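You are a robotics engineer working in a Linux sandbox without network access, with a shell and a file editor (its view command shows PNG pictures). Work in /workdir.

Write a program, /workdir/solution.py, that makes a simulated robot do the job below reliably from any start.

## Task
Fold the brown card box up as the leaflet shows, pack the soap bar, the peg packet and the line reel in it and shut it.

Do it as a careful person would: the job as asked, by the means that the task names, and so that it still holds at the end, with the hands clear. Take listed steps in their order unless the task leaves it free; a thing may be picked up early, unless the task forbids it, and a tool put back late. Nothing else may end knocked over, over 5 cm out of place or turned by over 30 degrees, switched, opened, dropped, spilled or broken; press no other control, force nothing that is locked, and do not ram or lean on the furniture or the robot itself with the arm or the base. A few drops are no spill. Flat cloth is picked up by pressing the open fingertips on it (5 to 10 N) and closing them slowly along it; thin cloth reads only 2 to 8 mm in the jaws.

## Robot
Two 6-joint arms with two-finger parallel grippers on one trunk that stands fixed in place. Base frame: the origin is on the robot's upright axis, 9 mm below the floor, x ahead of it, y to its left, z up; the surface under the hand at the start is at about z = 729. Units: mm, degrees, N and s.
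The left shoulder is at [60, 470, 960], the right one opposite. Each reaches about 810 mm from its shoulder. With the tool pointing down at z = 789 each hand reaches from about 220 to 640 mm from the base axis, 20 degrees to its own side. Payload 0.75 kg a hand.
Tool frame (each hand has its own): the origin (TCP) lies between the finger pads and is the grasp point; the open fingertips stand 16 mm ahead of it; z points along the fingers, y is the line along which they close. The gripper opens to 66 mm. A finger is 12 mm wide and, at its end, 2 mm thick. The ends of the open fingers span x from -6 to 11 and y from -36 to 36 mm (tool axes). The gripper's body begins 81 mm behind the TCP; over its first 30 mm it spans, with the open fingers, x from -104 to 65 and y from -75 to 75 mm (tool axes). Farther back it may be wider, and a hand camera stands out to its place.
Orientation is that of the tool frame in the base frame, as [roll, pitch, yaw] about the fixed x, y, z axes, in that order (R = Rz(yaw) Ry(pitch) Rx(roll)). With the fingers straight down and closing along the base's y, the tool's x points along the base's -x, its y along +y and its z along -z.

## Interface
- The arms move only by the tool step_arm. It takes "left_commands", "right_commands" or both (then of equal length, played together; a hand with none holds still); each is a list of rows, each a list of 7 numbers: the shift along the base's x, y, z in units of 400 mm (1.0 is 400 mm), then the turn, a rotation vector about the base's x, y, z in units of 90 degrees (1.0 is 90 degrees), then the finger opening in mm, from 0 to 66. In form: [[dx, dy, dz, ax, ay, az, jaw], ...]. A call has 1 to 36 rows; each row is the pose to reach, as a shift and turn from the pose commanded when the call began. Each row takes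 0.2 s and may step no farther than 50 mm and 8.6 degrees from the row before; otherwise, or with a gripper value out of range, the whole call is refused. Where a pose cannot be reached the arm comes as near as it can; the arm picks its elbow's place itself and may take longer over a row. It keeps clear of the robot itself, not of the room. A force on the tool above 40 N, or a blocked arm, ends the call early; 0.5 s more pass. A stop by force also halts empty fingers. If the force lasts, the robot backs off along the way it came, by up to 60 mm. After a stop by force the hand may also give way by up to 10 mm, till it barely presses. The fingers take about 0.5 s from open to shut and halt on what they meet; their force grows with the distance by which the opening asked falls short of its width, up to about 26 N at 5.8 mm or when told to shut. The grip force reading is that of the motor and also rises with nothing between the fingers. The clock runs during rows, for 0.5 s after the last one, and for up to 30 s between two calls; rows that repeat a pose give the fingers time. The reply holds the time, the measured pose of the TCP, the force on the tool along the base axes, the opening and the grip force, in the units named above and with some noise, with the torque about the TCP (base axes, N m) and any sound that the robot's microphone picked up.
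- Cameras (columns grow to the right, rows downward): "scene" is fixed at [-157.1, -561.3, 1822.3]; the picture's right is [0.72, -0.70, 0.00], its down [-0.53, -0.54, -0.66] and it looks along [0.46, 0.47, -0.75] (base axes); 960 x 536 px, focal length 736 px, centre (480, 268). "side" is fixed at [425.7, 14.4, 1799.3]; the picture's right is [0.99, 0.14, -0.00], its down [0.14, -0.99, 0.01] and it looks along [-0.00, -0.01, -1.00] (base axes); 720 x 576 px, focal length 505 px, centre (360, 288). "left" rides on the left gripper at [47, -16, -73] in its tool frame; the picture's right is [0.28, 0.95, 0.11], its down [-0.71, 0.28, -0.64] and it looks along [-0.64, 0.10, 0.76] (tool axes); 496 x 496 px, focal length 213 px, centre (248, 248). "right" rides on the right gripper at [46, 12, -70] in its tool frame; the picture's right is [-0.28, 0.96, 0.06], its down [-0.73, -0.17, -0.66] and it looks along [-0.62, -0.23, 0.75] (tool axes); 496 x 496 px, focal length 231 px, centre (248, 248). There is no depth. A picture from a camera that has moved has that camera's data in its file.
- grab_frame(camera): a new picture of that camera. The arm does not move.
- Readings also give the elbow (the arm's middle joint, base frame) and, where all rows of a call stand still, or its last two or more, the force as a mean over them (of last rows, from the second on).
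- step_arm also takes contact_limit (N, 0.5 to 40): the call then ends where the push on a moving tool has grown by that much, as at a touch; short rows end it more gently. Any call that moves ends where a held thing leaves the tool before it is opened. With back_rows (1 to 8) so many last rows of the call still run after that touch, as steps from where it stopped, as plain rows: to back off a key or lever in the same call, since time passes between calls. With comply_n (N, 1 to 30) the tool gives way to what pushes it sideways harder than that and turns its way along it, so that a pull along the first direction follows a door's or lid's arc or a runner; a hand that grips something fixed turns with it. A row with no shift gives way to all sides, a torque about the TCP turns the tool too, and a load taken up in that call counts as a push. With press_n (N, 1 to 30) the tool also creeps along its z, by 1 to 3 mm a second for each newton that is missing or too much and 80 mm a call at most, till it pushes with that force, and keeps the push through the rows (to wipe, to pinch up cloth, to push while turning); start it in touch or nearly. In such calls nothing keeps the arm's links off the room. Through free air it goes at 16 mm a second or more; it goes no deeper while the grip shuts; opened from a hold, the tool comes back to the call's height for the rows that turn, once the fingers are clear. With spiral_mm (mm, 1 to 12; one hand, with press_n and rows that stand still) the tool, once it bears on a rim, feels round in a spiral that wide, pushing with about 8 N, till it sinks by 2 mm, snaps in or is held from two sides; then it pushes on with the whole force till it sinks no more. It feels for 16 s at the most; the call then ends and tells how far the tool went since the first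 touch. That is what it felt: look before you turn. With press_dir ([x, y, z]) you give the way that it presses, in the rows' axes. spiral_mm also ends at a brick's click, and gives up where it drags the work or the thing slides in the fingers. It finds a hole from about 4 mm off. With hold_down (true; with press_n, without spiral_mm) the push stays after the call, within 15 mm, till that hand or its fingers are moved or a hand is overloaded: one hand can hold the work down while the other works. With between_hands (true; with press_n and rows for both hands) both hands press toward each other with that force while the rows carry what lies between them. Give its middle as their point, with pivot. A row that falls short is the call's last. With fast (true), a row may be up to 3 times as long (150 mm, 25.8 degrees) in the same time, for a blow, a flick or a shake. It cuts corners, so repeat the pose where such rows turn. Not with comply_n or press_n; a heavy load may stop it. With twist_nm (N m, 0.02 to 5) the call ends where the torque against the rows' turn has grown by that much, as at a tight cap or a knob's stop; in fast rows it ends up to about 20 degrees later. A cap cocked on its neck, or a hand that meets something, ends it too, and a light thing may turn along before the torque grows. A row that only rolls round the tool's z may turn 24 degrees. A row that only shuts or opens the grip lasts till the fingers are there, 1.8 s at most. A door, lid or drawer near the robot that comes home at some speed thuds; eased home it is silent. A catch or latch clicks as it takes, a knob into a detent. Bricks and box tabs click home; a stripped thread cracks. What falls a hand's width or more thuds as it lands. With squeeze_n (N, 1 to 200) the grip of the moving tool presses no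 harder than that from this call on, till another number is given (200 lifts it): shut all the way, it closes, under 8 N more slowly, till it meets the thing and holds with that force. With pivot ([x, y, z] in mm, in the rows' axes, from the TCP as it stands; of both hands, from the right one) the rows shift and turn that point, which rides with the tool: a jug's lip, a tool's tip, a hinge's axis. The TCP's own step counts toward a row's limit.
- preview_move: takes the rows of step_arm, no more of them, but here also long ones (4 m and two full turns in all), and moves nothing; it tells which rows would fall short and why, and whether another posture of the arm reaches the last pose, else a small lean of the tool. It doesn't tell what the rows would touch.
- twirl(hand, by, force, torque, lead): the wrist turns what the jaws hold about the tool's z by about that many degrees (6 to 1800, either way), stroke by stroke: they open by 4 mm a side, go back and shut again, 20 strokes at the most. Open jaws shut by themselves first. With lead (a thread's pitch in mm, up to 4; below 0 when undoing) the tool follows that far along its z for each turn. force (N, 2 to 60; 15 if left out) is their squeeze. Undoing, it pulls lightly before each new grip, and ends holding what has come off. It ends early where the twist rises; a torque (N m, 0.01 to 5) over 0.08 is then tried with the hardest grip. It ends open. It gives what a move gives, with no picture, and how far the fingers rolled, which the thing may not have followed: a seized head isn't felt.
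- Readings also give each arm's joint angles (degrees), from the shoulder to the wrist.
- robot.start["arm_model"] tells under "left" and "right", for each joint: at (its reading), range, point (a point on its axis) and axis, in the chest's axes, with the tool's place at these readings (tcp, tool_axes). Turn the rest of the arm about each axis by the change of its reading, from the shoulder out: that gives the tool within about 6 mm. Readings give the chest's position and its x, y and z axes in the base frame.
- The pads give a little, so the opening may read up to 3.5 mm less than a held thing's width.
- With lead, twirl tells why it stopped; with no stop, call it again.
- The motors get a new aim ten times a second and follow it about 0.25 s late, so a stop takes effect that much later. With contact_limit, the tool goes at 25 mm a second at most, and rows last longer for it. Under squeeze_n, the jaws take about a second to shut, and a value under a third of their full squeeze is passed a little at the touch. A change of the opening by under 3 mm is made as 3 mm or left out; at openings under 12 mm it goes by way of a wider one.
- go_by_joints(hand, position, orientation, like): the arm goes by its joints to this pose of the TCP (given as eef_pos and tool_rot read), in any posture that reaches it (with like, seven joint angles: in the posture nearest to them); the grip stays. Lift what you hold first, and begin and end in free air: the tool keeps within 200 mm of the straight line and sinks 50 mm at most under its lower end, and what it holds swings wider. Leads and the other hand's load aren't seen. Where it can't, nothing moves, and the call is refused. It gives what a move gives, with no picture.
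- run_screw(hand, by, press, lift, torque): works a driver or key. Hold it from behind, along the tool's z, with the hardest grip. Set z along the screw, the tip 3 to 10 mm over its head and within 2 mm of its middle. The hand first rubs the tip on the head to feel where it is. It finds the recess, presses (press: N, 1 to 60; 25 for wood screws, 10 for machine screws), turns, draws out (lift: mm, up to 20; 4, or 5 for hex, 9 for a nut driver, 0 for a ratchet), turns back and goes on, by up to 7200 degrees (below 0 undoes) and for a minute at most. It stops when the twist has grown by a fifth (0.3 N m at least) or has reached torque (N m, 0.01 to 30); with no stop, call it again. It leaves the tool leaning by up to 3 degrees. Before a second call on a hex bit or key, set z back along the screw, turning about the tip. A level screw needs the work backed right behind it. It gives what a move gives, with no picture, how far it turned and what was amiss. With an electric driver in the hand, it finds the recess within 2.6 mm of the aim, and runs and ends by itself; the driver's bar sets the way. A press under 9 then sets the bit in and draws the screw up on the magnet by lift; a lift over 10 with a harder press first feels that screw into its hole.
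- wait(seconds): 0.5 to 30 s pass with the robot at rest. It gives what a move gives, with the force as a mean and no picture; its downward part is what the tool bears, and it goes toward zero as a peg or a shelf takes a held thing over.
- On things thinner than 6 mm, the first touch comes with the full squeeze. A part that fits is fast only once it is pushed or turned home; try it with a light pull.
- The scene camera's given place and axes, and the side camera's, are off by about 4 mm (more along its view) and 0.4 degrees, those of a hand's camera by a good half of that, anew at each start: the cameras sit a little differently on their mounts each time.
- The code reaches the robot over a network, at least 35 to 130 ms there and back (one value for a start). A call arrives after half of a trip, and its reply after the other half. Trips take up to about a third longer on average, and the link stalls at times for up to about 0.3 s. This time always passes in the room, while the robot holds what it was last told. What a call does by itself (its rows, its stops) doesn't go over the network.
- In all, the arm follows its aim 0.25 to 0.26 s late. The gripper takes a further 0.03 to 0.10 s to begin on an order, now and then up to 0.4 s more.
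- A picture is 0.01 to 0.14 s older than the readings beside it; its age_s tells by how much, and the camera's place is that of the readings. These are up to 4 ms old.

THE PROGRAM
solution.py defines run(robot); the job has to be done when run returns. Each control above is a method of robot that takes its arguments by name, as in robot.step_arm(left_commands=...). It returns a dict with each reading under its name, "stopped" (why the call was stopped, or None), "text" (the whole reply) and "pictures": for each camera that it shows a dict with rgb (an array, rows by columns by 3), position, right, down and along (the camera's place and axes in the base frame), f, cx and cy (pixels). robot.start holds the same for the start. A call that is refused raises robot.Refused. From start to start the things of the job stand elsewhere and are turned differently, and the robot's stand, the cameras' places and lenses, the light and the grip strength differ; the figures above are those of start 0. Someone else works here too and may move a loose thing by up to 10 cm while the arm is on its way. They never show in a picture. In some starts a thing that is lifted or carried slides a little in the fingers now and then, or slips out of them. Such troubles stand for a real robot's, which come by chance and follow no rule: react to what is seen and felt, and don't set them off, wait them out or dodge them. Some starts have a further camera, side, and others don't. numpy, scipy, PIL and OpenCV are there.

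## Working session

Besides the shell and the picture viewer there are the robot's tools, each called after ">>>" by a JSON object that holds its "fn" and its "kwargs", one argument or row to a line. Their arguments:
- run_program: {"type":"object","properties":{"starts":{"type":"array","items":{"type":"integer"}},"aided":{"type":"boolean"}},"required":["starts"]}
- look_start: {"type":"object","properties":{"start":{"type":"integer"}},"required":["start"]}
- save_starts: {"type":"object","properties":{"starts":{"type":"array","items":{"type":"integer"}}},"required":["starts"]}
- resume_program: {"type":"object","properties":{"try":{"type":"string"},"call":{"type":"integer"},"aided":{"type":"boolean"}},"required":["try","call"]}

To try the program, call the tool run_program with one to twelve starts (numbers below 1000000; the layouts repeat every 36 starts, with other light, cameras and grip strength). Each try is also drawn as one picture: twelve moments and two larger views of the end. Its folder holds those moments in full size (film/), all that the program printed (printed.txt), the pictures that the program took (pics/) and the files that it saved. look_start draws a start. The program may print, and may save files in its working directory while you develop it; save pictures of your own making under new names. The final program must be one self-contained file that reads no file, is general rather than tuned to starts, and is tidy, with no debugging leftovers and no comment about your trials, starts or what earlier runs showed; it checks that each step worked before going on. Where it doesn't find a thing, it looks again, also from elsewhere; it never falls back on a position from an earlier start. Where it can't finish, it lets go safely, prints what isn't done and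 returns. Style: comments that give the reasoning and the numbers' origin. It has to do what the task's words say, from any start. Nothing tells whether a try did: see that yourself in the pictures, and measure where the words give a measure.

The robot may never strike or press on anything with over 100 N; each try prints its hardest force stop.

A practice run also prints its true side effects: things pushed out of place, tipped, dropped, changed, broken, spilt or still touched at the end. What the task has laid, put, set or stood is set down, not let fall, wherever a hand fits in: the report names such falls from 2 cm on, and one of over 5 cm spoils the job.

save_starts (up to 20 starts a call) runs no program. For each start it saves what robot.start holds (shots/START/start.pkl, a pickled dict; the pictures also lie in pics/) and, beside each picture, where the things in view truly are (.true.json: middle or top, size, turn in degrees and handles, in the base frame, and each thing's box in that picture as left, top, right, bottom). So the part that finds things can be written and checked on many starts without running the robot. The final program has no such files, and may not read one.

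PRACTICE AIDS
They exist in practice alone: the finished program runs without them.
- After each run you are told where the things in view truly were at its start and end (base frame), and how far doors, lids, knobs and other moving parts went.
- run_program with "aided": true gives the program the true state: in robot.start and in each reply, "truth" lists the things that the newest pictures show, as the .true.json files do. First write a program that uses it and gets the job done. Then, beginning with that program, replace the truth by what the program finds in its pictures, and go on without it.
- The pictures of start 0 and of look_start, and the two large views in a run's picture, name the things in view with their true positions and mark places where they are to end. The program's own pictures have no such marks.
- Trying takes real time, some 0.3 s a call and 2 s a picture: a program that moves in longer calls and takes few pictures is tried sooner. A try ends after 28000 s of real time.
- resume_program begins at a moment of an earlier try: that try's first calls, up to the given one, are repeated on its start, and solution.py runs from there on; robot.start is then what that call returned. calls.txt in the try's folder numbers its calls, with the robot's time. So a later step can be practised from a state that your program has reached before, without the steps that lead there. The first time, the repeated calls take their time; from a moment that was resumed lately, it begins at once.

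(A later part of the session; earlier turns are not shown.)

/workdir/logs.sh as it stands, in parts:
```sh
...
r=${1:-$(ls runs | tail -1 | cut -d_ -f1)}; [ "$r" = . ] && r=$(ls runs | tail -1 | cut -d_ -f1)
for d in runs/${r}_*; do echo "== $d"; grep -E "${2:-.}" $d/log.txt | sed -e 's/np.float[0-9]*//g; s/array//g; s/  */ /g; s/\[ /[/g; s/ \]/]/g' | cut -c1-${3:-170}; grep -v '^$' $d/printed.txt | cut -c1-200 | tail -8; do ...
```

```bash
cd /workdir; cat src/c_model.py src/d_goods.py
```

```text
# ---------------------------------------------------------------- the blank

CARD = 2.8
HALF_U, HALF_V, WALL = 96.6, 89.1, 51.1
EAR_V = 85.7


def mirrored(half):
    return half + [(-u, v) for u, v in half[::-1]]


def die_cut():
    """name: (parent, point of the crease, its axis, outline), in the flat blank's frame."""
    cut = {
        "base": (None, (0, 0), X, mirrored([(96.6, -89.1), (96.6, 89.1)])),
        "front": ("base", (0, -89.1), -X, mirrored([(98, -140.2), (98, -96), (96.6, -89.1)])),
        "top": ("front", (0, -140.2), -X, mirrored([(93.5, -147), (93.5, -140.2)])),
        "inner": ("top", (0, -147), -X, mirrored([(36, -196.7), (38, -200), (70, -200), (72, -196.7), (91, -196.7), (93.5, -147)])),
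        "back": ("base", (0, 89.1), X, mirrored([(96.6, 89.1), (96.6, 140.2)])),
        "lid": ("back", (0, 140.2), X, mirrored([(92.1, 140.2), (92.1, 308.6)])),
        "flap": ("lid", (0, 308.6), X, mirrored([(87.5, 308.6), (75.4, 351)])),
    }
    for s in (-1, 1):
        cut["side", s] = ("base", (s * 96.6, 0), -s * Y, [(s * u, v) for u, v in [(96.6, -85.7), (147.7, -85.7), (147.7, 85.7), (96.6, 85.7)]])
        cut["wing", s] = ("lid", (s * 92.1, 224), -s * Y, [(s * u, v) for u, v in [(92.1, 146), (103, 149), (113, 156.5), (122, 167), (135, 193), (135, 284.8), (92.1, 301.5)]])
        for e in (-1, 1):
            cut["ear", s, e] = (("side", s), (s * 122, e * 85.7), e * X, [(s * u, e * v) for u, v in [(99.7, 85.7), (146, 85.7), (146, 125.5), (136, 145 - 0.7 * e), (99.7, 145 - 0.7 * e)]])
    return cut


CUT = die_cut()
PANELS = list(CUT)
SLOTS = [[(s * 36, -85.0), (s * 72, -85.0), (s * 72, -79.8), (s * 36, -79.8)] for s in (-1, 1)]


def inside(outline, points):
    """Which of the points (n by 2) lie in a polygon."""
    a = np.asarray(outline, float)
    b = np.roll(a, -1, 0)
    u, v = points[:, :1], points[:, 1:2]
    cross = (a[:, 1] > v) != (b[:, 1] > v)
    at = a[:, 0] + (v - a[:, 1]) * (b[:, 0] - a[:, 0]) / (b[:, 1] - a[:, 1] + 1e-12)
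    return (cross & (u < at)).sum(1) % 2 == 1


def edge_samples(spacing=7):
    """Points on the cut edges and creases: panel number, place, outward normal, is it a crease."""
    rows = []
    for k, name in enumerate(PANELS):
        _, point, axis, outline = CUT[name]
        for ring in [outline] + (SLOTS if name == "base" else []):
            ring, hole = np.array(ring, float), ring is not outline
            for a, b in zip(ring, np.roll(ring, -1, 0)):
                n = int(np.linalg.norm(b - a) / spacing)
                if n == 0:
                    continue
                places = a + (b - a) * ((np.arange(n) + 0.5) / n)[:, None]
                out = unit([b[1] - a[1], a[0] - b[0]])
                if inside(ring, places[:1] + 0.1 * out)[0] != hole:
                    out = -out
                for p in places:
                    beyond = [other for other in PANELS if other != name and inside(CUT[other][3], (p + 0.3 * out)[None])[0]]
                    if not beyond or beyond[0] == CUT[name][0]:
                        rows.append((k, *p, 0, *out, 0, bool(beyond)))
    rows = np.array(rows)
    return rows[:, 0].astype(int), rows[:, 1:4], rows[:, 4:7], rows[:, 7] > 0


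EDGE_PANEL, EDGE_PLACE, EDGE_OUT, EDGE_CREASE = edge_samples()


def frames(angles):
    """Pose of each panel in the box's frame, for crease angles given by name."""
    out = {None: np.eye(4)}
    for name, (parent, point, axis, _) in CUT.items():
        angle = angles.get(name, 0)
        out[name] = out[parent] @ about(np.array([*point, 0.0]), axis, angle) if angle else out[parent]
    return out


# ---------------------------------------------------------------- pictures

class View:
    def __init__(self, picture):
        self.rgb = np.ascontiguousarray(picture["rgb"])
        u, _, v = np.linalg.svd(np.array([picture["right"], picture["down"], picture["along"]], float).T)
        self.given = pose(picture["position"], u @ v)
        self.place = self.given.copy()
        self.f, self.centre = picture["f"], np.array([picture["cx"], picture["cy"]]) - 0.5
        r, g, b = cv2.split(np.log(self.rgb.astype(np.float32) + 12))
        self.tones = cv2.merge([(r + g + b) / 3, r - g, (r + g) / 2 - b])
        light = cv2.GaussianBlur(self.rgb.max(2), (0, 0), 1)
        dark = (light < 0.36 * np.percentile(light, 85)).astype(np.uint8)
        self.dark = cv2.dilate(cv2.morphologyEx(dark, cv2.MORPH_OPEN, np.ones((7, 7), np.uint8)), np.ones((7, 7), np.uint8))

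    def project(self, points, place=None):
        p = apply(inverse(self.place if place is None else place), points)
        return self.centre + self.f * p[..., :2] / np.maximum(p[..., 2:], 5)

    def cast(self, pixels, z):
        """Where the pixels' rays meet the level plane at height z."""
        pixels = np.asarray(pixels, float)
        rays = np.concatenate([(pixels - self.centre) / self.f, np.ones_like(pixels[..., :1])], -1) @ self.place[:3, :3].T
        return self.place[:3, 3] + rays * (z - self.place[2, 3]) / np.minimum(rays[..., 2:], -1e-3)


def sample(image, pixels, outside=0):
    flat = pixels.reshape(len(pixels), -1, 2).astype(np.float32)
    got = cv2.remap(image, flat[..., 0], flat[..., 1], cv2.INTER_LINEAR, borderMode=cv2.BORDER_CONSTANT, borderValue=outside)
    return got.reshape(pixels.shape[:-1] + image.shape[2:])


def hidden(points, eye, panels, own=None):
    """Which points a panel hides from the eye."""
    out = np.zeros(len(points), bool)
    for k, name in enumerate(PANELS):
        back = inverse(panels[k])
        e, p = apply(back, eye), apply(back, points)
        test = np.flatnonzero((p[:, 2] * np.sign(e[2]) < -0.5) & (own != k))
        hit = p[test] + (e - p[test]) * (p[test, 2] / (p[test, 2] - e[2]))[:, None]
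        out[test] |= inside(CUT[name][3], hit)
    return out


def panel_poses(box, angles):
    f = frames(angles)
    return np.array([box @ f[name] for name in PANELS])


class Edges:
    """The box's edges that a view should show, and how well the picture backs each at each sideways offset."""

    def __init__(self, view, place, panels, reach, skip=()):
        eye = place[:3, 3]
        t = panels[EDGE_PANEL]
        mid = np.einsum("nij,nj->ni", t[:, :3, :3], EDGE_PLACE) + t[:, :3, 3]
        out, up = np.einsum("nij,nj->ni", t[:, :3, :3], EDGE_OUT), t[:, :3, 2]
        sight = unit(eye - mid)
        face = np.sign((sight * up).sum(1))
        pixel = view.project(mid, place)
        along = view.project(mid + np.cross(up, out), place) - pixel
        scale = np.linalg.norm(along, axis=1) + 1e-9
        along /= scale[:, None]
        normal = along[:, ::-1] * [1, -1]
        across = ((view.project(mid + out, place) - pixel) * normal).sum(1)
        thick = abs(((view.project(mid + up, place) - pixel) * normal).sum(1)) * CARD
        parent = panels[[PANELS.index(CUT[n][0] or n) for n in PANELS]][EDGE_PANEL][:, :3, 2]
        bent = EDGE_CREASE & ((parent * up).sum(1) < 0.8)
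        rim = ~EDGE_CREASE & ((sight * out).sum(1) > 0) & (thick > 0.35)
        lift = np.where(rim, 0, face * CARD / 2)
        self.local = EDGE_PLACE + lift[:, None] * Z
        pixel = view.project(mid + up * lift[:, None], place)
        size = view.rgb.shape[1::-1]
        keep = (apply(inverse(place), mid)[:, 2] > 25) & (pixel > 3).all(1) & (pixel < np.subtract(size, 4)).all(1)
        keep &= ~np.isin(EDGE_PANEL, [PANELS.index(n) for n in skip])
        keep &= ~EDGE_CREASE | bent | ((abs(across) > 0.3) & (face > 0))
        keep[keep] = ~hidden((mid + 2 * sight)[keep], eye, panels, EDGE_PANEL[keep])
        keep &= sample(view.dark, pixel[None], 1)[0] == 0
        self.index = np.flatnonzero(keep)
        self.view, self.reach = view, reach
        self.local, self.panel, self.pixel, self.normal = self.local[keep], EDGE_PANEL[keep], pixel[keep], normal[keep]
        self.weight = np.clip(scale[keep] * 7 / 6, 0.3, 1)
        self.offsets = np.arange(-reach, reach + 1.0)
        if not keep.any():
            self.score = np.zeros((0, len(self.offsets)))
            return
        rim, bent, crease = rim[keep], bent[keep], EDGE_CREASE[keep]
        span = np.arange(-reach - 9, reach + 10.0)
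        run = np.linspace(-1, 1, 7) * np.clip(3.5 * scale[keep], 3, 7)[:, None]
        grid = self.pixel[:, None, None] + span[:, None, None] * self.normal[:, None, None] + run[:, None, :, None] * along[keep][:, None, None]
        patch = sample(view.tones, grid)
        profile, flutes = patch.mean(2), abs(np.diff(patch[..., 0], 2)).mean(2)
        flutes -= 1.5 * np.median(flutes, 1, keepdims=True)
        blind = ndimage.maximum_filter1d(sample(view.dark, grid, 1).max(2), 5, 1) > 0
        slope = ndimage.gaussian_filter1d(profile, 1.2, 1, order=1)
        step = np.sqrt(((slope / [0.016, 0.0045, 0.008]) ** 2).sum(2))
        width = np.where(crease, 1.7 * abs(across[keep]), 0.5 * thick[keep])
        ridge = np.zeros_like(step)
        sigmas = np.array([1.0, 1.5, 2.2, 3.2])
        nearest = abs(np.log(width[:, None] / sigmas + 1e-9)).argmin(1)
        for k, sigma in enumerate(sigmas):
            line = profile[nearest == k, :, 0]
            smooth = ndimage.gaussian_filter1d(line, 0.7 * sigma, 1)
            d = int(round(2.2 * sigma))
            left, right = np.roll(smooth, d, 1) - smooth, np.roll(smooth, -d, 1) - smooth
            ridge[nearest == k] = np.maximum(0, np.minimum((left + right) / 2, 2 * np.minimum(left, right)))
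        cut = np.maximum(ridge / 0.04, np.minimum(0.6 * step, 1.3 + 0.02 * step)) + np.maximum(0, flutes) / 0.04
        raw = np.where((crease & ~bent)[:, None], ridge / 0.022, np.where(rim[:, None], cut, step))
        raw = ndimage.gaussian_filter1d(raw, 0.6, 1)
        score = raw ** 2 / (raw ** 2 + 3) * (raw / (ndimage.maximum_filter1d(raw, 7, 1) + 1e-6)) ** 4
        self.score = np.where(blind, 0.1, score)[:, 9:-9]

    def shift(self, place, panels):
        t = panels[self.panel]
        points = np.einsum("nij,nj->ni", t[:, :3, :3], self.local) + t[:, :3, 3]
        return ((self.view.project(points, place) - self.pixel) * self.normal).sum(1)


def align(views, scene, spread, skip=(), search=True, x=None):
    """Fit numbers x (prior: zero, give or take spread) so that the edges of scene(x) lie on those in the views.

    scene(x) gives the cameras' poses and the panels' poses.
    """
    spread = np.asarray(spread, float)
    n = len(spread)
    x = np.zeros(n) if x is None else np.asarray(x) / spread
    rng = np.random.default_rng(0)
    for reach in (36, 10, 6) if search else (10, 6):
        places, panels = scene(x * spread)
        edges = [Edges(v, p, panels, reach, skip) for v, p in zip(views, places)]
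        columns = []
        for k in range(n):
            places, panels = scene((x + 0.01 * np.eye(n)[k]) * spread)
            columns.append(np.concatenate([e.shift(p, panels) for e, p in zip(edges, places)]) / 0.01)
        jac = np.array(columns).T
        score, weight = np.concatenate([e.score for e in edges]), np.concatenate([e.weight for e in edges])
        if len(score) < 10:
            return x * spread, np.diag(spread ** 2), 0.0
        offsets, rows = edges[0].offsets, np.arange(len(score))
        d = np.zeros(n)
        if reach > 10:
            crowd = rng.normal(size=(600, n))
            crowd[0] = 0
            for blur in (6, 6, 4, 4, 2.5, 2.5, 1.5, 1.5):
                soft = ndimage.gaussian_filter1d(score, blur, 1, mode="nearest") * blur ** 0.5
                soft = (soft - soft.mean(1, keepdims=True)) * weight[:, None]
                soft[:, [0, -1]] = 0
                at = np.clip(np.rint(crowd @ jac.T).astype(int) + reach, 0, 2 * reach)
                merit = soft[rows, at].sum(1) - 0.25 * ((x + crowd) ** 2).sum(1)
                best = crowd[np.argsort(-merit)[:30]]
                shape = np.linalg.cholesky(np.linalg.inv(n * jac.T @ jac / len(jac) / blur ** 2 + 4 * np.eye(n)))
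                crowd = np.r_[best, np.repeat(best, 15, 0) + rng.normal(size=(450, n)) @ shape.T]
            d = best[0]
        for sigma in {36: (3, 2.5, 2, 2), 10: (3, 2.5, 2, 2, 1.5, 1.5), 6: (1.5, 1.5, 1.2, 1.2, 1.2, 1.2)}[reach]:
            near = score * np.exp(-0.5 * ((offsets - (jac @ d)[:, None]) / sigma) ** 2)
            total = near.sum(1)
            trust = 0.5 * weight * total ** 2 / (total ** 2 + 0.3) / sigma ** 2
            info = jac.T @ (jac * trust[:, None]) + np.eye(n)
            d = np.linalg.solve(info, jac.T @ (trust * (near @ offsets) / (total + 1e-9)) - x)
        x = x + d
    support = (weight * np.minimum(total, 1)).sum() / (weight.sum() + 5)
    return x * spread, np.linalg.inv(info) * np.outer(spread, spread), support


def nudge(t, x, centre=None):
    """Pose t shifted by x[:3] (mm) and turned by x[3:6] (degrees, base axes) about a centre."""
    centre = t[:3, 3] if centre is None else centre
    r = rot(np.radians(x[3:6]))
    return pose(centre + x[:3] - r @ centre, r) @ t



# ---------------------------------------------------------------- the goods

GOODS = {"soap bar": (80, 50, [0, -0.8, 1]), "peg packet": (86, 42, [0, -0.5, -0.5]), "line reel": (54, 54, [0, 0.75, -0.35])}
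TALL = 22
FINE = 1.25


def traits(view, grid, hue):
    """What a view shows on a level grid: the way that edges run (two numbers), colour, and print."""
    pixels = view.project(grid)
    tones = cv2.GaussianBlur(sample(cv2.GaussianBlur(view.tones, (0, 0), 0.7), pixels), (0, 0), 0.6)
    seen = 1 - cv2.dilate(sample(view.dark, pixels, 1), np.ones((5, 5), np.uint8)).astype(np.float32)
    gx, gy = np.gradient(tones / np.float32([0.03, 0.012, 0.02]), axis=(0, 1))
    xx, xy, yy = [cv2.GaussianBlur((a * b).sum(2), (0, 0), 0.7) for a, b in ((gx, gx), (gx, gy), (gy, gy))]
    colour = tones @ np.float32(hue)
    colour -= cv2.blur(colour * seen, (121, 121)) / (cv2.blur(seen, (121, 121)) + 0.01)
    a, b, c = [cv2.blur(m * seen, (7, 7)) for m in (xx, xy, yy)]
    busy = a + c - np.hypot(a - c, 2 * b)
    return np.dstack([(xx - yy) / (xx + yy + 3), 2 * xy / (xx + yy + 3), colour, busy / (busy + 3)]) * seen[..., None]


def stencil(name, yaw, scale):
    """The weights that the traits have for a thing's top, turned by yaw."""
    length, width, _ = GOODS[name]
    x, y = np.mgrid[-48:49, -48:49] * FINE
    u, v, _ = np.moveaxis(np.dstack([x, y, 0 * x]) @ turn(Z, yaw), -1, 0)
    out = np.hypot(u, v) - scale * width / 2 if length == width else np.maximum(abs(u) - scale * length / 2, abs(v) - scale * width / 2)
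    gx, gy = np.gradient(np.tanh(out / 2))
    rim, halo, label = [band / band.sum() for band in ((-9 < out) & (out < -1), (2 < out) & (out < 12), out < -10)]
    return np.dstack([*np.array([gx * gx - gy * gy, 2 * gx * gy]) / (gx * gx + gy * gy).sum(), 3 * (rim - halo), 0.5 * label]).astype(np.float32)


def locate(view, name, centre, reach):
    """How well a thing's top fits the level plane through a centre at best, within reach of it; its pose and its width."""
    length, width, hue = GOODS[name]
    steps = np.arange(-reach - 60, reach + 60.1, FINE)
    grid = np.stack(np.meshgrid(steps, steps, 0, indexing="ij"), -1)[:, :, 0] + centre
    maps, found = traits(view, grid, hue), []
    for yaw in range(0, 180, 180 if length == width else 10 if reach > 50 else 3):
        for scale in (1,) if reach > 50 else (0.94, 1, 1.06):
            _, fit, _, (j, i) = cv2.minMaxLoc(cv2.matchTemplate(maps, stencil(name, yaw, scale), cv2.TM_CCORR))
            found.append((fit, pose(grid[i + 48, j + 48], turn(Z, yaw)), scale * width))
    best = max(found, key=lambda option: option[0])
    return locate(view, name, best[1][:3, 3], 10) if reach > 50 else best
```

```bash
cd /workdir; cat src/d_eyes.py dev.py x/j2.py ed.py build.sh lg.sh
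```

```text
# ---------------------------------------------------------------- looking

CELL = 2.5
TABLE = np.stack(np.meshgrid(np.arange(-200, 1000, CELL), np.arange(-600, 900, CELL), indexing="ij"), -1)


def from_above(view, image, z, outside=0):
    """A picture laid out on the level plane at height z, one pixel for each cell of TABLE."""
    return sample(image, view.project(np.dstack([TABLE, np.full(TABLE.shape[:2], z)])), outside)


def edge_maps(view, z):
    """For twelve directions of an edge's normal, how much each cell of a level plane looks like such an edge."""
    tones = from_above(view, cv2.GaussianBlur(view.tones, (0, 0), 0.8), z) / np.float32([0.016, 0.0045, 0.008])
    blind = cv2.dilate(from_above(view, view.dark, z, 1), np.ones((5, 5), np.uint8)) > 0
    gx, gy = np.gradient(tones, axis=(0, 1))
    xx, xy, yy = [cv2.GaussianBlur((a * b).sum(2), (0, 0), 0.9) for a, b in ((gx, gx), (gx, gy), (gy, gy))]
    maps = []
    for a in np.radians(np.arange(12) * 30.0):
        score = np.maximum(0, ((xx - yy) * float(np.cos(a)) + 2 * xy * float(np.sin(a))) / (xx + yy + 3)) ** 2 * ~blind
        maps.append((score - cv2.blur(score, (13, 13))) * ~blind)
    return maps


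def search(views, z, angles, skip=()):
    """The pose on the table at which the box's level edges fit the views best, and how clearly it beats any other."""
    panels = panel_poses(np.eye(4), angles)[EDGE_PANEL]
    points = np.einsum("nij,nj->ni", panels[:, :3, :3], EDGE_PLACE) + panels[:, :3, 3]
    runs = np.einsum("nij,nj->ni", panels[:, :3, :3], np.cross(Z, EDGE_OUT))
    use = (abs(runs[:, 2]) < 0.35) & (points[:, 2] < 60) & ~np.isin(EDGE_PANEL, [PANELS.index(name) for name in skip])
    points, runs, weights = points[use], runs[use], np.where(EDGE_CREASE[use], 0.3, 1).astype(np.float32)
    layers = np.rint(points[:, 2] / 12.5) * 12.5
    margin = int(380 / CELL)
    size = np.subtract(TABLE.shape[:2], 2 * margin)
    yaws, total = np.arange(-50, 50.5, 1.25), 0
    for view in views:
        maps = {layer: edge_maps(view, z + layer) for layer in set(layers)}
        fit = np.zeros((len(yaws), *size), np.float32)
        for sheet, yaw in zip(fit, yaws):
            cells = np.rint(points @ turn(Z, yaw).T / CELL).astype(int) + margin
            ways = np.rint((heading(runs.T) + yaw + 90) / 15).astype(int) % 12
            for (i, j, _), way, layer, weight in zip(cells, ways, layers, weights):
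                sheet += weight * maps[layer][way][i:i + size[0], j:j + size[1]]
        total = total + ndimage.uniform_filter(ndimage.maximum_filter(fit, (4, 9, 9)), (2, 3, 3)) ** 2
    k, i, j = np.unravel_index(total.argmax(), total.shape)
    best = total[k, i, j]
    total[:, max(0, i - 12):i + 13, max(0, j - 12):j + 13] = 0
    return pose([*TABLE[i + margin, j + margin], z], turn(Z, yaws[k])), best / total.max()


FLAT = panel_poses(np.eye(4), {})


class Eyes:
    """The cameras, and the fit of their errors and the arms' on the flat blank."""

    def __init__(self, robot, arms):
        self.robot, self.arms = robot, arms
        pictures = robot.start["pictures"]
        self.fixed = [camera for camera in pictures if camera not in HANDS]
        self.mount = {camera: np.zeros(6) for camera in pictures}
        self.first = {camera: self.view(camera, picture) for camera, picture in pictures.items()}
        self.bracket = {h: inverse(arms[h].reading) @ self.first[h].given for h in HANDS}

    def view(self, camera, picture=None):
        view = View(picture or self.robot.grab_frame(camera=camera)["pictures"][camera])
        view.camera, view.seen = camera, None
        if camera in HANDS:
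            view.q = self.arms[camera].q.copy()
            view.bracket = inverse(self.arms[camera].chain(view.q)[0]) @ view.given
        view.place = self.place(view)
        return view

    def place(self, view):
        error = self.mount[view.camera]
        given = self.arms[view.camera].true(view.q) @ view.bracket if view.camera in HANDS else view.given
        return given @ pose(error[:3], rot(np.radians(error[3:])))

    def shows(self, hand, goal, points):
        """Which points the hand's camera would show from a pose; the fingers fill the picture's lower half."""
        view = self.first[hand]
        share = view.project(points, goal @ self.bracket[hand]) / view.rgb.shape[1::-1]
        return ((share > 0.03) & (share < [0.97, 0.42])).all(-1)

    def sight(self, view, box):
        """Where a camera stands in the flat blank's frame, by its picture alone."""
        place = inverse(box) @ self.place(view)
        x, spread, view.support = align([view], lambda x: ([nudge(place, x, 0 * Z)], FLAT), [12, 12, 7, 1.5, 1.5, 3])
        view.seen = nudge(place, x, 0 * Z)
        view.weights = np.linalg.cholesky(np.linalg.inv(spread + np.diag([0.5, 0.5, 0.5, 0.1, 0.1, 0.1]) ** 2)).T

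    def calibrate(self, views, box, anew=False):
        """Fit the blank's pose, the joints' offsets and the cameras' mounts to the sightings; odd ones count little."""
        for view in views:
            if anew or view.seen is None:
                self.sight(view, box)
        errors = [self.arms[h].error for h in HANDS] + list(self.mount.values())
        spread = np.r_[[1, 0.5, 0.5, 2, 2, 2] * 2, np.concatenate([np.repeat([2, 0.25] if c in HANDS else [4, 0.4], 3) for c in self.mount]), 50, 50, 20, 10]

        def misses(x):
            x = x * spread
            for error, values in zip(errors, x[:-4].reshape(-1, 6)):
                error[:] = values
            moved = nudge(box, np.r_[x[-4:-1], 0, 0, x[-1]])
            motions = [inverse(moved) @ self.place(v) @ inverse(v.seen) for v in views]
            return np.array([v.weights @ np.r_[m[:3, 3], np.degrees(rotvec(m))] for v, m in zip(views, motions)]), moved

        x = np.r_[np.concatenate(errors), np.zeros(4)] / spread
        miss = misses(x)[0]
        jac = np.stack([(misses(x + step)[0] - miss) * 1e3 for step in 1e-3 * np.eye(len(x))], -1)
        trust = np.ones(len(views))
        for scale in np.geomspace(2000, 20, 12):
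            step = np.linalg.solve(np.einsum("n,nij,nik->jk", trust, jac, jac) + np.eye(len(x)), -np.einsum("n,nij,ni->j", trust, jac, miss) - x)
            trust = 1 / (1 + ((miss + jac @ step) ** 2).sum(1) / scale)
        return misses(x + step)[1], trust


def branch(names):
    """These panels and all that hang on them."""
    out = list(names)
    for name, (parent, *_) in CUT.items():
        if parent in out and name not in out:
            out.append(name)
    return out


def refine(views, box, angles, loose, skip=(), slide=0):
    """Fit the box's pose on the table and the loose creases' angles; with slide (mm), search that far for the pose."""
    def state(x):
        return nudge(box, np.r_[x[:2], 0, 0, 0, x[2]]), {**angles, **{name: angles[name] + a for name, a in zip(loose, x[3:])}}

    def scene(x):
        shifts = np.zeros((len(views), 3)) if slide else x[3 + len(loose):].reshape(-1, 3)
        return [pose(shift) @ view.place for view, shift in zip(views, shifts)], panel_poses(*state(x))

    spread = [slide, slide, slide / 3] if slide else [3, 3, 1] + [2.5] * len(loose) + [0.3 if view.camera in HANDS else 1 for view in views for _ in "xyz"]
    x, _, support = align(views, scene, spread, skip, slide > 0)
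    return *state(x), support


def merit(views, box, angles, name, later=()):
    """How much of the edges that move with a crease the views do show, less what is missing."""
    panels = panel_poses(box, angles)
    edges = [Edges(view, view.place, panels, 1, set(PANELS) - set(branch([name])) | set(branch(later))) for view in views]
    moving = ~EDGE_CREASE | ~np.isin(EDGE_PANEL, [PANELS.index(name), PANELS.index("inner")])
    return sum((e.weight * moving[e.index]) @ (e.score.max(1, initial=0) - 0.35) for e in edges)


def track(views, box, angles, worked):
    """Follow the box: its pose by the panels that were left alone, then each worked crease's angle, then all at once."""
    box = refine(views, box, angles, [], branch(worked), 12)[0]
    for k, name in enumerate(worked):
        span = np.arange(-36 if name[0] == "ear" else 0, 115, 0.7 if name in ("back", "lid") else 2)
        options = [{name: a} for a in span]
        if name == "top":
            options = [{"top": a * share, "inner": a * (1 - share)} for a in span for share in (1, 0.1)]
        angles = max(({**angles, **option} for option in options), key=lambda option: merit(views, box, option, name, worked[k + 1:]))
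    return refine(views, box, angles, list(angles))


def lid_slope(views, box):
    """The lid's angle over the rim at which two views agree best about its print, and how well they do."""
    grid = np.dstack(np.mgrid[-85:85, 150:300, 0:1]) - CARD / 2 * Z

    def likeness(slope):
        points = apply(box @ frames({"back": 88, "lid": 92 - slope})["lid"], grid)
        a, b = [ndimage.gaussian_laplace(sample(view.tones, view.project(points))[..., 0], 1.5) for view in views]
        seen = cv2.dilate(sum(sample(view.dark, view.project(points), 1) for view in views), disc(12)) == 0
        return a[seen] @ b[seen] / (np.linalg.norm(a[seen]) * np.linalg.norm(b[seen]) + 0.1)

    return max((likeness(slope), slope) for slope in np.arange(-3, 15, 0.5))[::-1]


def disc(radius):
    size = 2 * int(radius / CELL) + 1
    return cv2.getStructuringElement(cv2.MORPH_ELLIPSE, (size, size))


def cells(points):
    """Indices into TABLE for points of the base frame."""
    index = np.clip(np.rint((np.asarray(points)[..., :2] - TABLE[0, 0]) / CELL), 0, np.subtract(TABLE.shape[:2], 1)).astype(int)
    return index[..., 0], index[..., 1]


def tray_in(covered):
    """The oblong of a tray's size that stands out best from a map of the covered cells."""
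    def outside(points, yaw, length, width):
        return (abs(points @ turn(Z, yaw)[:2, :2]) - [length / 2, width / 2]).max(-1)

    offsets, found = CELL * np.dstack(np.mgrid[-80:81, -80:81]), []
    for shape in np.mgrid[0:180:3, 280:326:15, 128:149:10].reshape(3, -1).T:
        out = outside(offsets, *shape)
        weights = np.float32(0.3 * (out < 0) - 1.2 * np.sign(out) * (abs(out) < 15))
        _, fit, _, (j, i) = cv2.minMaxLoc(cv2.matchTemplate(covered[:420, :340], weights, cv2.TM_CCORR))
        found.append((fit, *shape, i + 80, j + 80))
    _, *shape, i, j = max(found)
    return outside(TABLE - TABLE[i, j], *shape) < 0


def chart(views, box):
    """For each cell, how far it is from the things that stand on the table, and how far inside the table's edge."""
    places = apply(inverse(box), np.c_[TABLE.reshape(-1, 2), np.zeros(TABLE.size // 2)])
    blank = np.any([inside(outline, places) for *_, outline in CUT.values()], 0).reshape(TABLE.shape[:2]).astype(np.uint8)
    blank = cv2.dilate(blank, disc(10))
    border = cv2.dilate(blank, disc(50)) > blank
    votes = 100.0 * blank
    for view in views:
        tones = cv2.GaussianBlur(from_above(view, view.tones, box[2, 3]), (0, 0), 1.5)
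        seen = from_above(view, view.dark | (view.rgb[..., 0] > 245), box[2, 3], 1) == 0
        seen &= np.linalg.norm(TABLE - view.place[:2, 3], axis=2) < 2.5 * (view.place[2, 3] - box[2, 3])
        if (border & seen).sum() > 1500:
            wood = np.median(tones[border & seen], 0)
            like = (((tones - wood) / [0.6, 0.035 + 0.08 * wood[2], max(0.075, 0.25 * wood[2])]) ** 2).sum(2) < 1
            votes += seen * (cv2.morphologyEx(like.astype(np.uint8), cv2.MORPH_OPEN, disc(10)) - 0.4)
    parts = ndimage.label(cv2.morphologyEx((votes > 0).astype(np.uint8), cv2.MORPH_OPEN, disc(10)))[0]
    bare = (parts == parts[cells(box[:3, 3])]).astype(np.uint8)
    top = cv2.fillConvexPoly(np.zeros_like(bare), cv2.convexHull(cv2.findNonZero(bare)), 1)
    covered = top & (1 - bare) & (votes != 0)
    tray = np.uint8(tray_in(np.float32(covered) - bare))
    things = tray | (cv2.morphologyEx(covered, cv2.MORPH_OPEN, disc(40)) > cv2.dilate(tray, disc(30)))
    return [CELL * (ndimage.distance_transform_edt(free) - ndimage.distance_transform_edt(1 - free)) for free in (1 - things, top)]


import pickle
np.set_printoptions(precision=1,suppress=True,linewidth=200)
def log(*a):
    with open('log.txt','a') as f: print(*a,file=f)
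def draw(view,panels,place=None,s=2,col=(0,255,255),img=None):
    place=view.place if place is None else place
    im=cv2.resize(view.rgb,None,fx=s,fy=s,interpolation=cv2.INTER_CUBIC) if img is None else img
    e=Edges(view,place,panels,2)
    for p,sc in zip(e.pixel,e.score): cv2.circle(im,tuple(int(round(a)) for a in (p+.5)*s-.5),1,col if sc[1:4].max()>.3 else (255,0,0),-1)
    return im
OFFS={18:{'left':[-0.09,0.0,-0.1,0.5,0.29,2.3],'right':[0.09,0.15,-0.38,-0.18,0.47,-1.19]}}
NAMES={'front wall':'front','wall top':'top','inner wall':'inner','back wall':'back','lid':'lid','lid flap':'flap','left side':('side',-1),'right side':('side',1),'left lid wing':('wing',-1),'right lid wing':('wing',1),
 'left front ear':('ear',-1,-1),'right front ear':('ear',1,-1),'left back ear':('ear',-1,1),'right back ear':('ear',1,1)}
def short(n): return n if isinstance(n,str) else n[0][0]+''.join('+' if k>0 else '-' for k in n[1:])
MID={'base':(0,0),'front':(0,-114.8),'top':(0,-143.6),'inner':(0,-172),'back':(0,114.7),'lid':(0,224.4)}
for s_ in (-1,1):
    MID['side',s_]=(122.1*s_,0); MID['ear',s_,-1]=(122.1*s_,-115.1); MID['ear',s_,1]=(122.1*s_,114.2)
def true_state(truth,A):
    C={}
    for t in truth:
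        n=t['name'].replace('brown card box ','')
        if n in NAMES: A[NAMES[n]]=t['now']; C[NAMES[n]]=t['centre']
        if n=='brown card box': C['base']=t['centre']
    F=frames(A); ks=[k for k in C if k in MID and (CUT[k][0] in C or k=='base')]
    if len(ks)<3: return None,C
    p=np.array([apply(F[k],[*MID[k],0]) for k in ks]); q=np.array([C[k] for k in ks])
    r=Rotation.align_vectors(q-q.mean(0),p-p.mean(0))[0].as_matrix()
    if r[2,2]>np.cos(np.radians(.8)): r=turn(Z,heading(r[:,0]))
    return pose(q.mean(0)-r@p.mean(0),r),C
def tr(robot,label,cams=('side','scene'),A={}):
    T=[]
    for c in cams:
        r=robot.grab_frame(camera=c); T+=r['truth']
        from PIL import Image
        tr.n=getattr(tr,'n',0)+1; Image.fromarray(r['pictures'][c]['rgb']).save(f't{tr.n:03d}_{c}_{label}.png')
    B,C=true_state(T,A)
    log(getattr(robot,'n','')-len(cams),label,None if B is None else f'{B[:3,3]} yaw {heading(B[:3,0]):.1f} tilt {np.degrees(np.arccos(min(1,B[2,2]))):.0f}',' '.join(f'{short(n)}={A[n]:.1f}'+'?'*(n not in C) for n in PANELS if n in A and abs(A[n])>.6))
    return B,dict(A)
def hand(p,toward,across,at=(3.5,0,16)):
    z=unit(toward); y=unit(np.asarray(across,float)-z*(z@across)); R=np.array([np.cross(y,z),y,z]).T
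    return pose(np.asarray(p,float)-R@at,R)
import time
class Dev(Folder):
    cheat=True; verbose=True
    def note(s,*a): log('  #',*[short(k) if isinstance(k,tuple) and k in CUT else k for k in a])
    def truth(s):
        s.real=getattr(s,'real',{}); B,C=true_state(s.robot.seen,s.real); s.robot.seen=[]
        if B is not None:
            if not hasattr(s,'off'): s.off=s.box@inverse(B); log('  # off',(s.box-B)[:3,3],round(heading(s.off[:3,0]),2))
            B=s.off@B
        return B,C
    def dump(s,name,views,**k): pickle.dump(dict(views=[(v.camera,v.rgb,v.f,v.centre,v.place) for v in views],box=s.box,**k),open(name+'.pkl','wb'))
    def found(s,name,camera,f):
        t=[t for t in s.robot.seen if t['name']==name][-1:]; s.robot.seen=[]; p=f[1]
        e=[f"| err {p[:2,3]-t[0]['centre'][:2]-(s.off-np.eye(4))[:2]@p[:,3]} {wrap(heading(p[:3,0])-t[0]['yaw'],180):.0f} w{f[2]-t[0]['size'][1]:+.0f}"] if t and hasattr(s,'off') else []
        log(s.robot.n-1,f"t{s.hands.reply['t']:.0f}",name[:4],camera,f'fit {f[0]:.2f}',p[:2,3].round(),round(heading(p[:3,0])),*e)
    def survey(s):
        super().survey()
        if s.robot.seen: s.truth()
    def feel(s,c=None,n=None):
        a={}
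        if n and s.verbose and not s.fake and 'truth' in s.robot.start: true_state(s.robot.grab_frame(camera=s.arm.hand)['truth'],a); s.robot.seen=[]
        log('   ',st(s,c) if c else f'F {s.arm.force} o {s.arm.opening}',*[f'{short(k)}={a[k]:.0f}' for k in ([CUT[n][0]]*(n[0]=='ear')+[k for k in branch([n]) if k==n or k[0]!='ear']+[('ear',1,-1),('side',1)]*(n=='front') if n else []) if k in a],'clicks %d'%s.hands.clicks if n=='front' else '')
    def spy(s,label,c):
        if s.fake or 'truth' not in s.robot.start: return
        a={}; r=s.robot.grab_frame(camera='scene'); B,_=true_state(r['truth'],a); s.robot.seen=[]
        tips=[apply(inverse(c.frame)@A.true(),TIP)[1:] for A in (s.hands.left,s.hands.right)]
        log(s.robot.n-1,label,None if B is None else (inverse(s.box)@s.off@B)[:3,3],*[f'{short(k)}={a[k]:.0f}' for k in branch(['back']) if k in a],'L',tips[0],s.hands.left.load,'R',tips[1],s.hands.right.load)
    def see(s,views,worked):
        if s.fake:
            s.support=.7
            for n in worked[:1]: s.angles[n]=min(s.angle(n)+(25 if n[0]!='ear' else 110),{'ear':85,'side':91,'wing':95}.get(n[0],80))
            return
        before=s.box.copy(),dict(s.angles); t=time.process_time(); err=None
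        try: super().see(views,worked)
        except Failed as e: err=e
        t=time.process_time()-t
        head=f"{s.robot.n-len(views)+1} t{s.hands.reply['t']:.0f}/{time.time()-s.robot.t0:.0f} {'+'.join(map(short,worked[:1])) or 'pose'}"
        B,C=s.truth() if s.robot.seen else (None,{})
        pickle.dump(dict(views=[(v.camera,v.rgb,v.f,v.centre,v.place) for v in views],worked=worked,before=before,true=(B,dict(getattr(s,'real',{})),list(C)),got=(s.box,s.angles)),open(f'look{s.robot.n:04d}.pkl','wb'))
        if B is None:
            log(head,s.box[:2,3],f'{heading(s.box[:3,0]):.1f}',*[f'{short(n)}={a:.0f}' for n,a in s.angles.items() if n in worked or abs(a-before[1].get(n,0))>2],f'sup {s.support:.2f}')
        else:
            E={n:s.angle(n)-s.real[n] for n in s.real if n in C}; d=s.amiss(B)
            bad=d>4 or any(abs(e)>8 for n,e in E.items() if n!='inner')
            log(head,B[:2,3],f'{heading(B[:3,0]):.1f}',*[f'{short(n)}={a:.0f}' for n,a in s.real.items() if n in worked or abs(a-before[1].get(n,0))>3],f'| err {d:.1f}',*[f'{short(n)}{e:+.0f}' for n,e in E.items() if abs(e)>2.5],f'sup {s.support:.2f} {t:.1f}s'+' BAD'*bool(bad))
            if bad and s.cheat: s.box,s.angles,err=pose([*B[:2,3],s.box[2,3]],turn(Z,heading(B[:3,0]))),{n:a for n,a in s.real.items() if n in s.angles or abs(a)>3},None
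        s.robot.save()
        if err: raise err
class Tap:
    """robot wrapper: saves the program's state before each call, keyed by the last motion's time, for resume_program"""
    def __init__(s,robot): s.r=robot; s.start=robot.start; s.Refused=robot.Refused; s.J=None; s.last=None; s.n=0; s.seen=[]; s.t0=time.time()
    def save(s):
        if s.J is None or s.last is None or type(s.r).__name__=='Fake': return
        st=({h:dict(a.__dict__) for h,a in s.J.hands.arms.items()},{k:v for k,v in s.J.__dict__.items() if k not in ('robot','hands','arm','eyes') and not callable(v)},s.n,
            {k:v for k,v in s.J.eyes.__dict__.items() if k not in ('robot','arms','first')} if hasattr(s.J,'eyes') else {})
        pickle.dump(st,open(key(s.last),'wb'))
    def __getattr__(s,n):
        def f(**k):
            s.n+=1; r=getattr(s.r,n)(**k)
            if 'left_eef_pos' in r: s.last=r
            if n=='grab_frame': s.seen+=r.get('truth',[])
            return r
        return f
def key(r): return '/workdir/state/'+'_'.join(f'{a:.1f}' for a in [r['t'],*r['left_eef_pos'],*r['right_eef_pos']])+'.pkl'
def dev(robot,i=18,cls=None):
    import glob
    robot=Tap(robot)
    if not robot.start.get('pictures'):
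        robot.start=dict(robot.start,pictures={})
        for c in ('scene','side','left','right'):
            try: robot.start['pictures'].update(robot.r.grab_frame(camera=c)['pictures'])
            except robot.Refused: pass
    J=(cls or Dev)(robot); robot.J=J
    if robot.start['t']>1:
        me=np.array([robot.start['t'],*robot.start['left_eef_pos'],*robot.start['right_eef_pos']])
        f=min(glob.glob('/workdir/state/*'),key=lambda f:abs(np.array(f[15:-4].split('_'),float)-me)@[3,1,1,1,1,1,1])
        arms,job,robot.n,eyes=pickle.load(open(f,'rb')); log('resumed',f[15:-4],me)
        for g in sorted(glob.glob('/workdir/runs/*/calls.txt'))[::-1]:
            k=[int(l.split()[0]) for l in open(g) if l.split()[1:4]==[f"{robot.start['t']:.1f}",'s','step_arm'] and abs(int(l.split()[0])-robot.n)<6]
            if k: robot.n=k[0]+len(robot.start['pictures']); break
        for h in HANDS: J.hands.arms[h].__dict__.update(arms[h],error=arms[h]['error'][:6])
        J.__dict__.update(job)
        if eyes: J.eyes.__dict__.update(eyes)
    play=J.hands.play
    def play2(*a,**k): r=play(*a,**k); robot.save(); return r
    J.hands.play=play2
    J.fake=type(robot.r).__name__=='Fake'
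    return J

def run(robot):
    try: main(robot)
    except Failed as e: log('FAILED',e)
def ang(J,n):
    a={}; true_state(J.robot.grab_frame(camera='left' if n!='front' else 'scene')['truth'],a); return a.get(n) if n not in('top','front','inner') else ' '.join(f'{a[k]:.0f}' if k in a else '?' for k in['front','top','inner']+[('side',-1),('side',1),('ear',-1,-1),('ear',1,-1)]*(n=='front'))
def st(J,c):
    A=J.arm; t=apply(inverse(c.frame)@A.true(),[[c.corner,s*c.flip*A.opening/2,16] for s in (-1,1)])
    return f"in {t[0,1]:.1f},{t[0,2]:.1f} out {t[1,1]:.1f},{t[1,2]:.1f} ({heading(t[1,1:]):.1f}) P {A.push+A.load} F {A.force} o {A.opening} g {J.hands.reply[A.hand+'_grasp_force']}"
def probe(J,c,name,tag=''):
    a={}; B,_=true_state(J.robot.grab_frame(camera=J.arm.hand)['truth'],a); J.robot.seen=[]
    d=0 if B is None else ((J.off@B)[:3,3]-J.box[:3,3])@c.frame[:3,1]
    t=J.tips(c); A=J.arm
    log(f"  {tag} lean {heading(t[1]-t[0]):.1f} flap",*[f'{a.get(n,np.nan):.1f}' for n in branch([name])[:2]],f"o {A.opening} g {J.hands.reply[A.hand+'_grasp_force']} in {t[0,0]-d:.1f},{t[0,1]:.1f} out {t[1,0]-d:.1f},{t[1,1]:.1f} d {d:.1f} F {A.force@c.frame[:3,1]:.0f},{A.force[2]:.0f}")
    return a.get(name,0)
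def main(robot):
    J=dev(robot)
    if J.fake: t=robot.start['truth']; J.box=true_state(t,{})[0]; J.room,J.inland=chart(list(J.eyes.first.values()),J.box)
    else: J.survey()
    if J.fake:
        tuck=J.tuck; J.tuck=lambda: tuck() or J.angles.update(front=90,top=86,inner=93) or True
        J.pack=lambda: None
    J.sides(); J.ears(); J.front(); J.lid(); J.pack(); J.shut()
"""tiny editing helpers: sub(file, old, new), method(file, name, text)"""
import re
def sub(f,a,b,n=1):
    f='/workdir/src/'+f if '/' not in f else f
    s=open(f).read(); assert s.count(a)>=1 and (n==0 or s.count(a)==n),(s.count(a),a); open(f,'w').write(s.replace(a,b))
def method(f,name,text,indent='    '):
    f='/workdir/src/'+f if '/' not in f else f
    s=open(f).read(); m=re.search(r'^'+indent+r'def '+name+r'\(.*?(?=^'+indent+r'def |^\S|\Z)' if indent else r'^def '+name+r'\(.*?\n(?=^\S|\Z)',s,re.S|re.M); assert m,name
    tail=re.search(r'\n*$',m[0])[0]
    open(f,'w').write(s[:m.start()]+(text.strip('\n')+tail if text.strip() else '')+s[m.end():])
#!/bin/bash
# build.sh [script]: library + (dev helpers + script) -> solution.py ; lib.py = library alone
cd /workdir; cat src/*.py > lib.py
if [ -n "$1" ]; then cat lib.py dev.py $1 > solution.py; else cp lib.py solution.py; fi
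python3 -c "import ast;ast.parse(open('solution.py').read())"
# lg.sh RUN START [pattern] [width]
sed -e 's/np.float[0-9]*//g; s/array//g; s/  */ /g; s/\[ /[/g; s/ \]/]/g; s/ sup 0\././; s/ [0-9.]*s$//; s/\/[0-9]* / /' runs/$1_start$2/log.txt | grep -E "${3:-.}" | cut -c1-${4:-150}
```

```bash
cd /workdir; for s in 1 12 21 4; do echo "== $s"; grep -n "crease top" runs/116_start$s/log.txt | head -1; awk '/crease top/{f=1} f{print; n++} n>17{exit}' runs/116_start$s/log.txt | sed -e 's/np.float[0-9]*//g; s/  */ /g' | cut -c1-170; done; ls x; cat fake.py
```

```text
== 1
82:  # crease top 0.6 (0, -1)
 # crease top 0.6 (0, -1)
 # bite -2.4 -3.6 -2.8 61.0 57.0
 in -1.2,2.5 out 55.8,-0.3 (-0.3) P [ 0. 0. -17.] F [-8.9 7.8 24.1] o 57.0 g 0.1 
 in 0.9,4.0 out 37.4,39.8 (46.8) P [ 0. 0. -17.] F [ 2.5 -10.1 19.7] o 51.1 g 5.2 top=23 inner=27 
 MOVE 743.8 ["(row 1: the arm can't take that pose from this posture; short by 0.0 mm and 4.0 degrees)"] 7 [374. 163. 726.]
418 t753/899 top [387.3 312. ] 0.0 inner=10 top=8 | err 0.5 inner-10 top+8 sup 0.71 0.8s BAD
 # crease top 0.1 (0, -1)
 in -8.0,2.2 out 52.2,-0.4 (-0.4) P [ 0. 0. -17.] F [-0.2 -0.4 21.2] o 60.3 g 7.3 
 in -3.3,3.6 out 29.8,38.4 (52.2) P [ 0. 0. -17.] F [ 3.1 -8.1 17.7] o 48.1 g 4.3 top=24 inner=52 
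 MOVE 771.9 ["(row 1: the arm can't take that pose from this posture; short by 0.0 mm and 4.0 degrees)"] 7 [385. 165. 737.]
435 t780/935 top [384.6 318.3] 0.8 inner=26 top=10 | err 0.3 inner-15 top+14 sup 0.70 0.8s BAD
 # crease top 0.1 (0, -1)
 in -14.8,2.2 out 39.1,0.1 (0.2) P [ 0. 0. -17.] F [ 1.9 -2. 16.1] o 54.0 g 4.3 
 in -15.0,3.2 out 15.8,30.5 (62.7) P [ 0. 0. -17.] F [ 2.3 -3.5 16. ] o 41.1 g 0.1 top=26 inner=73 
 MOVE 801.3 ["(row 1: the arm can't take that pose from this posture; short by 0.0 mm and 3.0 degrees)"] 1 [385. 194. 731.]
454 t810/972 top [384.6 331.5] 0.6 inner=36 top=9 | err 0.4 inner-9 top+8 sup 0.70 0.8s
 # crease top 0.4 (0, -1)
 # [ 16. 45. 146. 38. 9.]
== 12
85:  # crease top 3.2 (0, -1)
 # crease top 3.2 (0, -1)
 # bite -2.8 -4.1 -3.3 61.2 57.1
 in -1.7,1.0 out 55.4,-2.3 (-2.4) P [ 0. 0. -17.] F [-3. 4.2 19.3] o 57.1 g 0.9 
 MOVE 784.7 row 22 (left hand): the held thing left the tool; the commanded [] 22 [368. 175. 729.]
 in -2.1,1.6 out 32.1,34.6 (47.1) P [ 0. 0. -17.] F [ 3.6 -7.5 15.8] o 47.5 g 0.1 top=4 inner=12 
430 t804/967 top [379.3 317.3] -1.1 inner=12 top=4 | err 0.6 inner-12 top+9 sup 0.74 0.7s BAD
 # crease top 2.1 (-10, -1)
 in -7.7,0.8 out 53.0,-1.6 (-1.7) P [ 0. 0. -17.] F [ 3.1 -5.4 18.7] o 60.7 g 9.2 
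 in -4.8,1.6 out 29.2,38.1 (52.5) P [ 0. 0. -17.] F [ 2.2 -6.6 17.5] o 49.9 g 2.8 top=14 inner=59 
447 t832/1002 top [378.2 320.9] -1.2 inner=32 top=6 | err 0.6 inner-18 top+17 sup 0.71 0.7s BAD
 # crease top 2.1 (-10, -1)
 in -14.0,0.7 out 38.2,-1.7 (-2.5) P [ 0. 0. -17.] F [-0.5 0.6 20.1] o 52.3 g 5.1 
 in -14.0,2.0 out 14.4,28.1 (62.8) P [ 0. 0. -17.] F [-0.5 0.3 20.9] o 38.6 g 0.1 top=16 inner=86 
463 t859/1035 top [379.2 335.6] -1.4 inner=42 top=3 | err 0.4 inner-8 top+6 sup 0.75 0.8s
 # crease top 2.1 (-10, -1)
 # [ 15. 45. 146. 38. 9.]
 in -12.1,2.9 out -5.0,8.5 (120.3) P [ 0. 0. -17.] F [-3. -4.7 13.8] o 9.1 g 8.7 top=7 inner=138 
480 t890/1072 top [378.3 345. ] -1.2 inner=81 top=6 | err 0.5 inner-45 top+41 sup 0.75 0.6s BAD
== 21
82:  # crease top 1.9 (0, -1)
 # crease top 1.9 (0, -1)
 # bite -2.3 -3.5 -3.0 61.4 59.0
 in -2.7,2.7 out 56.2,-0.4 (-0.4) P [ 0. 0. -17.] F [-3.3 4.1 21.6] o 59.0 g 0.1 
 in -1.9,3.4 out 34.4,41.4 (50.3) P [ 0. 0. -17.] F [ 0.9 -8.8 20.5] o 52.6 g 6.1 top=35 inner=15 
385 t726/882 top [380.8 317.1] -0.9 top=16 | err 0.2 sup 0.73 0.7s
 # crease top 1.1 (0, -1)
 in -9.9,2.3 out 51.9,-0.3 (-0.3) P [ 0. 0. -17.] F [-1.9 0.7 18.5] o 61.8 g 6.0 
 in -6.2,3.3 out 29.8,40.0 (53.3) P [ 0. 0. -17.] F [ 0.1 -5.7 20.5] o 51.4 g 6.8 top=58 inner=16 
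402 t754/918 top [378.6 319.1] -0.7 inner=5 top=31 | err 0.2 inner-5 top+6 sup 0.69 0.7s
 # crease top 1.5 (0, -1)
 in -14.7,1.9 out 37.5,-0.5 (-0.7) P [ 0. 0. -17.] F [ 1.8 -1.7 19.7] o 52.2 g 5.0 
 in -14.8,3.0 out 15.9,26.5 (59.0) P [ 0. 0. -17.] F [-2.7 1.8 23.6] o 38.7 g 0.0 top=81 inner=15 
420 t782/955 top [377.7 331.4] -0.7 inner=5 top=36 | err 0.6 inner-5 top+4 sup 0.68 0.8s
 # crease top 2.1 (-10, -1)
 # [ 15. 45. 146. 38. 9.]
 in -13.9,3.2 out -6.6,9.0 (126.5) P [ 0. 0. -17.] F [-1.8 -3.7 16.5] o 9.3 g 3.4 top=134 inner=8 
437 t813/992 top [377.2 336.2] -0.7 inner=6 top=79 | err 0.4 inner-6 top+5 sup 0.75 0.7s
 # crease front 1.4 (0, -1)
== 4
94:  # crease top 1.0 (0, -1)
 # crease top 1.0 (0, -1)
 # bite -1.9 -3.0 -2.3 61.2 59.1
 in -1.7,4.4 out 57.3,2.0 (2.0) P [ 0. 0. -17.] F [-5.1 4.9 21.5] o 59.1 g 0.1 
 in 0.0,5.2 out 36.2,43.6 (50.3) P [ 0. 0. -17.] F [ 4.4 -9. 18.8] o 52.8 g 5.9 top=36 inner=15 
467 t850/1024 top [377.1 316.5] 0.8 top=16 | err 0.5 top-3 sup 0.66 0.7s
 # crease top 1.2 (0, -1)
 in -6.3,4.0 out 55.1,2.0 (2.1) P [ 0. 0. -17.] F [ 2.2 -3.3 16.3] o 61.4 g 4.6 
 in -4.2,4.8 out 31.4,42.6 (53.6) P [ 0. 0. -17.] F [ 4.2 -8. 17.1] o 51.9 g 4.4 top=57 inner=13 
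486 t879/1059 top [374.6 318.9] 1.2 top=31 | err 0.7 sup 0.64 0.7s
 # crease top 1.6 (0, -1)
 in -13.0,4.1 out 48.6,2.0 (2.4) P [ 0. 0. -17.] F [ 0.2 -2.2 17.6] o 61.6 g 4.3 
 in -14.0,4.3 out 21.2,30.8 (55.4) P [ 0. 0. -17.] F [-4.6 1.3 24.6] o 44.1 g 0.1 top=78 inner=11 
502 t904/1092 top [374.3 328.4] 1.3 top=34 | err 0.5 sup 0.64 0.7s
 # crease top 1.7 (0, -1)
 in -13.8,4.0 out 47.6,2.0 (2.4) P [ 0. 0. -17.] F [ 1.3 -2.3 21. ] o 61.4 g 5.9 
 in -14.4,4.3 out 21.0,29.6 (54.6) P [ 0. 0. -17.] F [-5.8 4.4 25.5] o 43.5 g 0.0 top=81 inner=8 
521 t933/1127 top [374.1 337.7] 1.5 top=36 | err 0.5 sup 0.66 0.7s
 # crease top 1.8 (0, -1)
cal.py
e1.py
e2.py
e3.py
e4.py
e5.py
e6.py
f1.py
g1.py
g2.py
g3.py
g4.py
g5.py
g6.py
h1.py
h10.py
h11.py
h12.py
h2.py
h3.py
h4.py
h5.py
h6.py
h7.py
h8.py
h9.py
id.py
j1.py
j2.py
k1.py
k2.py
old_job_097.py
old_tuck.py
p1.py
probe.py
pv.py
rock.py
s1.py
s2.py
t1.py
# kinematic stand-in: python3 fake.py START [START..]  (checks reach/syntax only)
import sys,os,runpy,pickle,json,glob,numpy as np,traceback
sys.path.insert(0,'/workdir'); import lib
from scipy.spatial.transform import Rotation
class Fake:
    class Refused(Exception): pass
    def __init__(s,i):
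        s.start=pickle.load(open(f'/workdir/shots/{i}/start.pkl','rb')); T={}
        for f in sorted(glob.glob(f'/workdir/shots/{i}/pics/*.true.json'))[::-1]:
            for t in json.load(open(f))['things']: T[t['name']]=t
        s.start['truth']=list(T.values()); s.r=dict(s.start); s.a={h:lib.Arm(s.start,h) for h in lib.HANDS}; s.n=0
    def step_arm(s,**k):
        s.r=dict(s.r); s.n+=1
        for h,a in s.a.items():
            rows=k.get(h+'_commands')
            if not rows: continue
            assert len(rows)<=36
            d=np.diff(np.array([[0]*7]+rows),axis=0)
            assert np.linalg.norm(d[:,:3],axis=1).max()*400<=50 and np.linalg.norm(d[:,3:6],axis=1).max()*90<=14
            c=a.command
            for r in rows:
                a.command=lib.pose(c[:3,3]+400*np.array(r[:3]),lib.rot(np.array(r[3:6])*np.pi/2)@c[:3,:3])
                q,m=a.solve(a.command,a.q); q=q+lib.SAG*a.loads(q); b=a.band(q); a.q=np.clip(a.q,q-b,q+b)
            T=a.chain(a.q)[0]
            s.r.update({h+'_eef_pos':T[:3,3],h+'_tool_rot':Rotation.from_matrix(T[:3,:3]).as_euler('xyz',degrees=True),h+'_joint angles':np.insert(a.q,2,0),h+'_finger_gap':r[6]})
        s.r['t']+=.2*len(k.get('left_commands') or k['right_commands'])+.6
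        return s.r
    def wait(s,**k): return s.r
    def preview_move(s,**k): return {"text":""}
    def grab_frame(s,camera): return {'pictures':{camera:s.start['pictures'][camera]},'truth':s.start['truth']}
os.makedirs('/tmp/fk',exist_ok=True); os.chdir('/tmp/fk')
for i in sys.argv[1:]:
    open('log.txt','w'); r=Fake(i)
    try: runpy.run_path('/workdir/solution.py')['run'](r); print(i,'ok',r.n,round(r.r['t']))
    except Exception: print(i,traceback.format_exc()[-700:])
```

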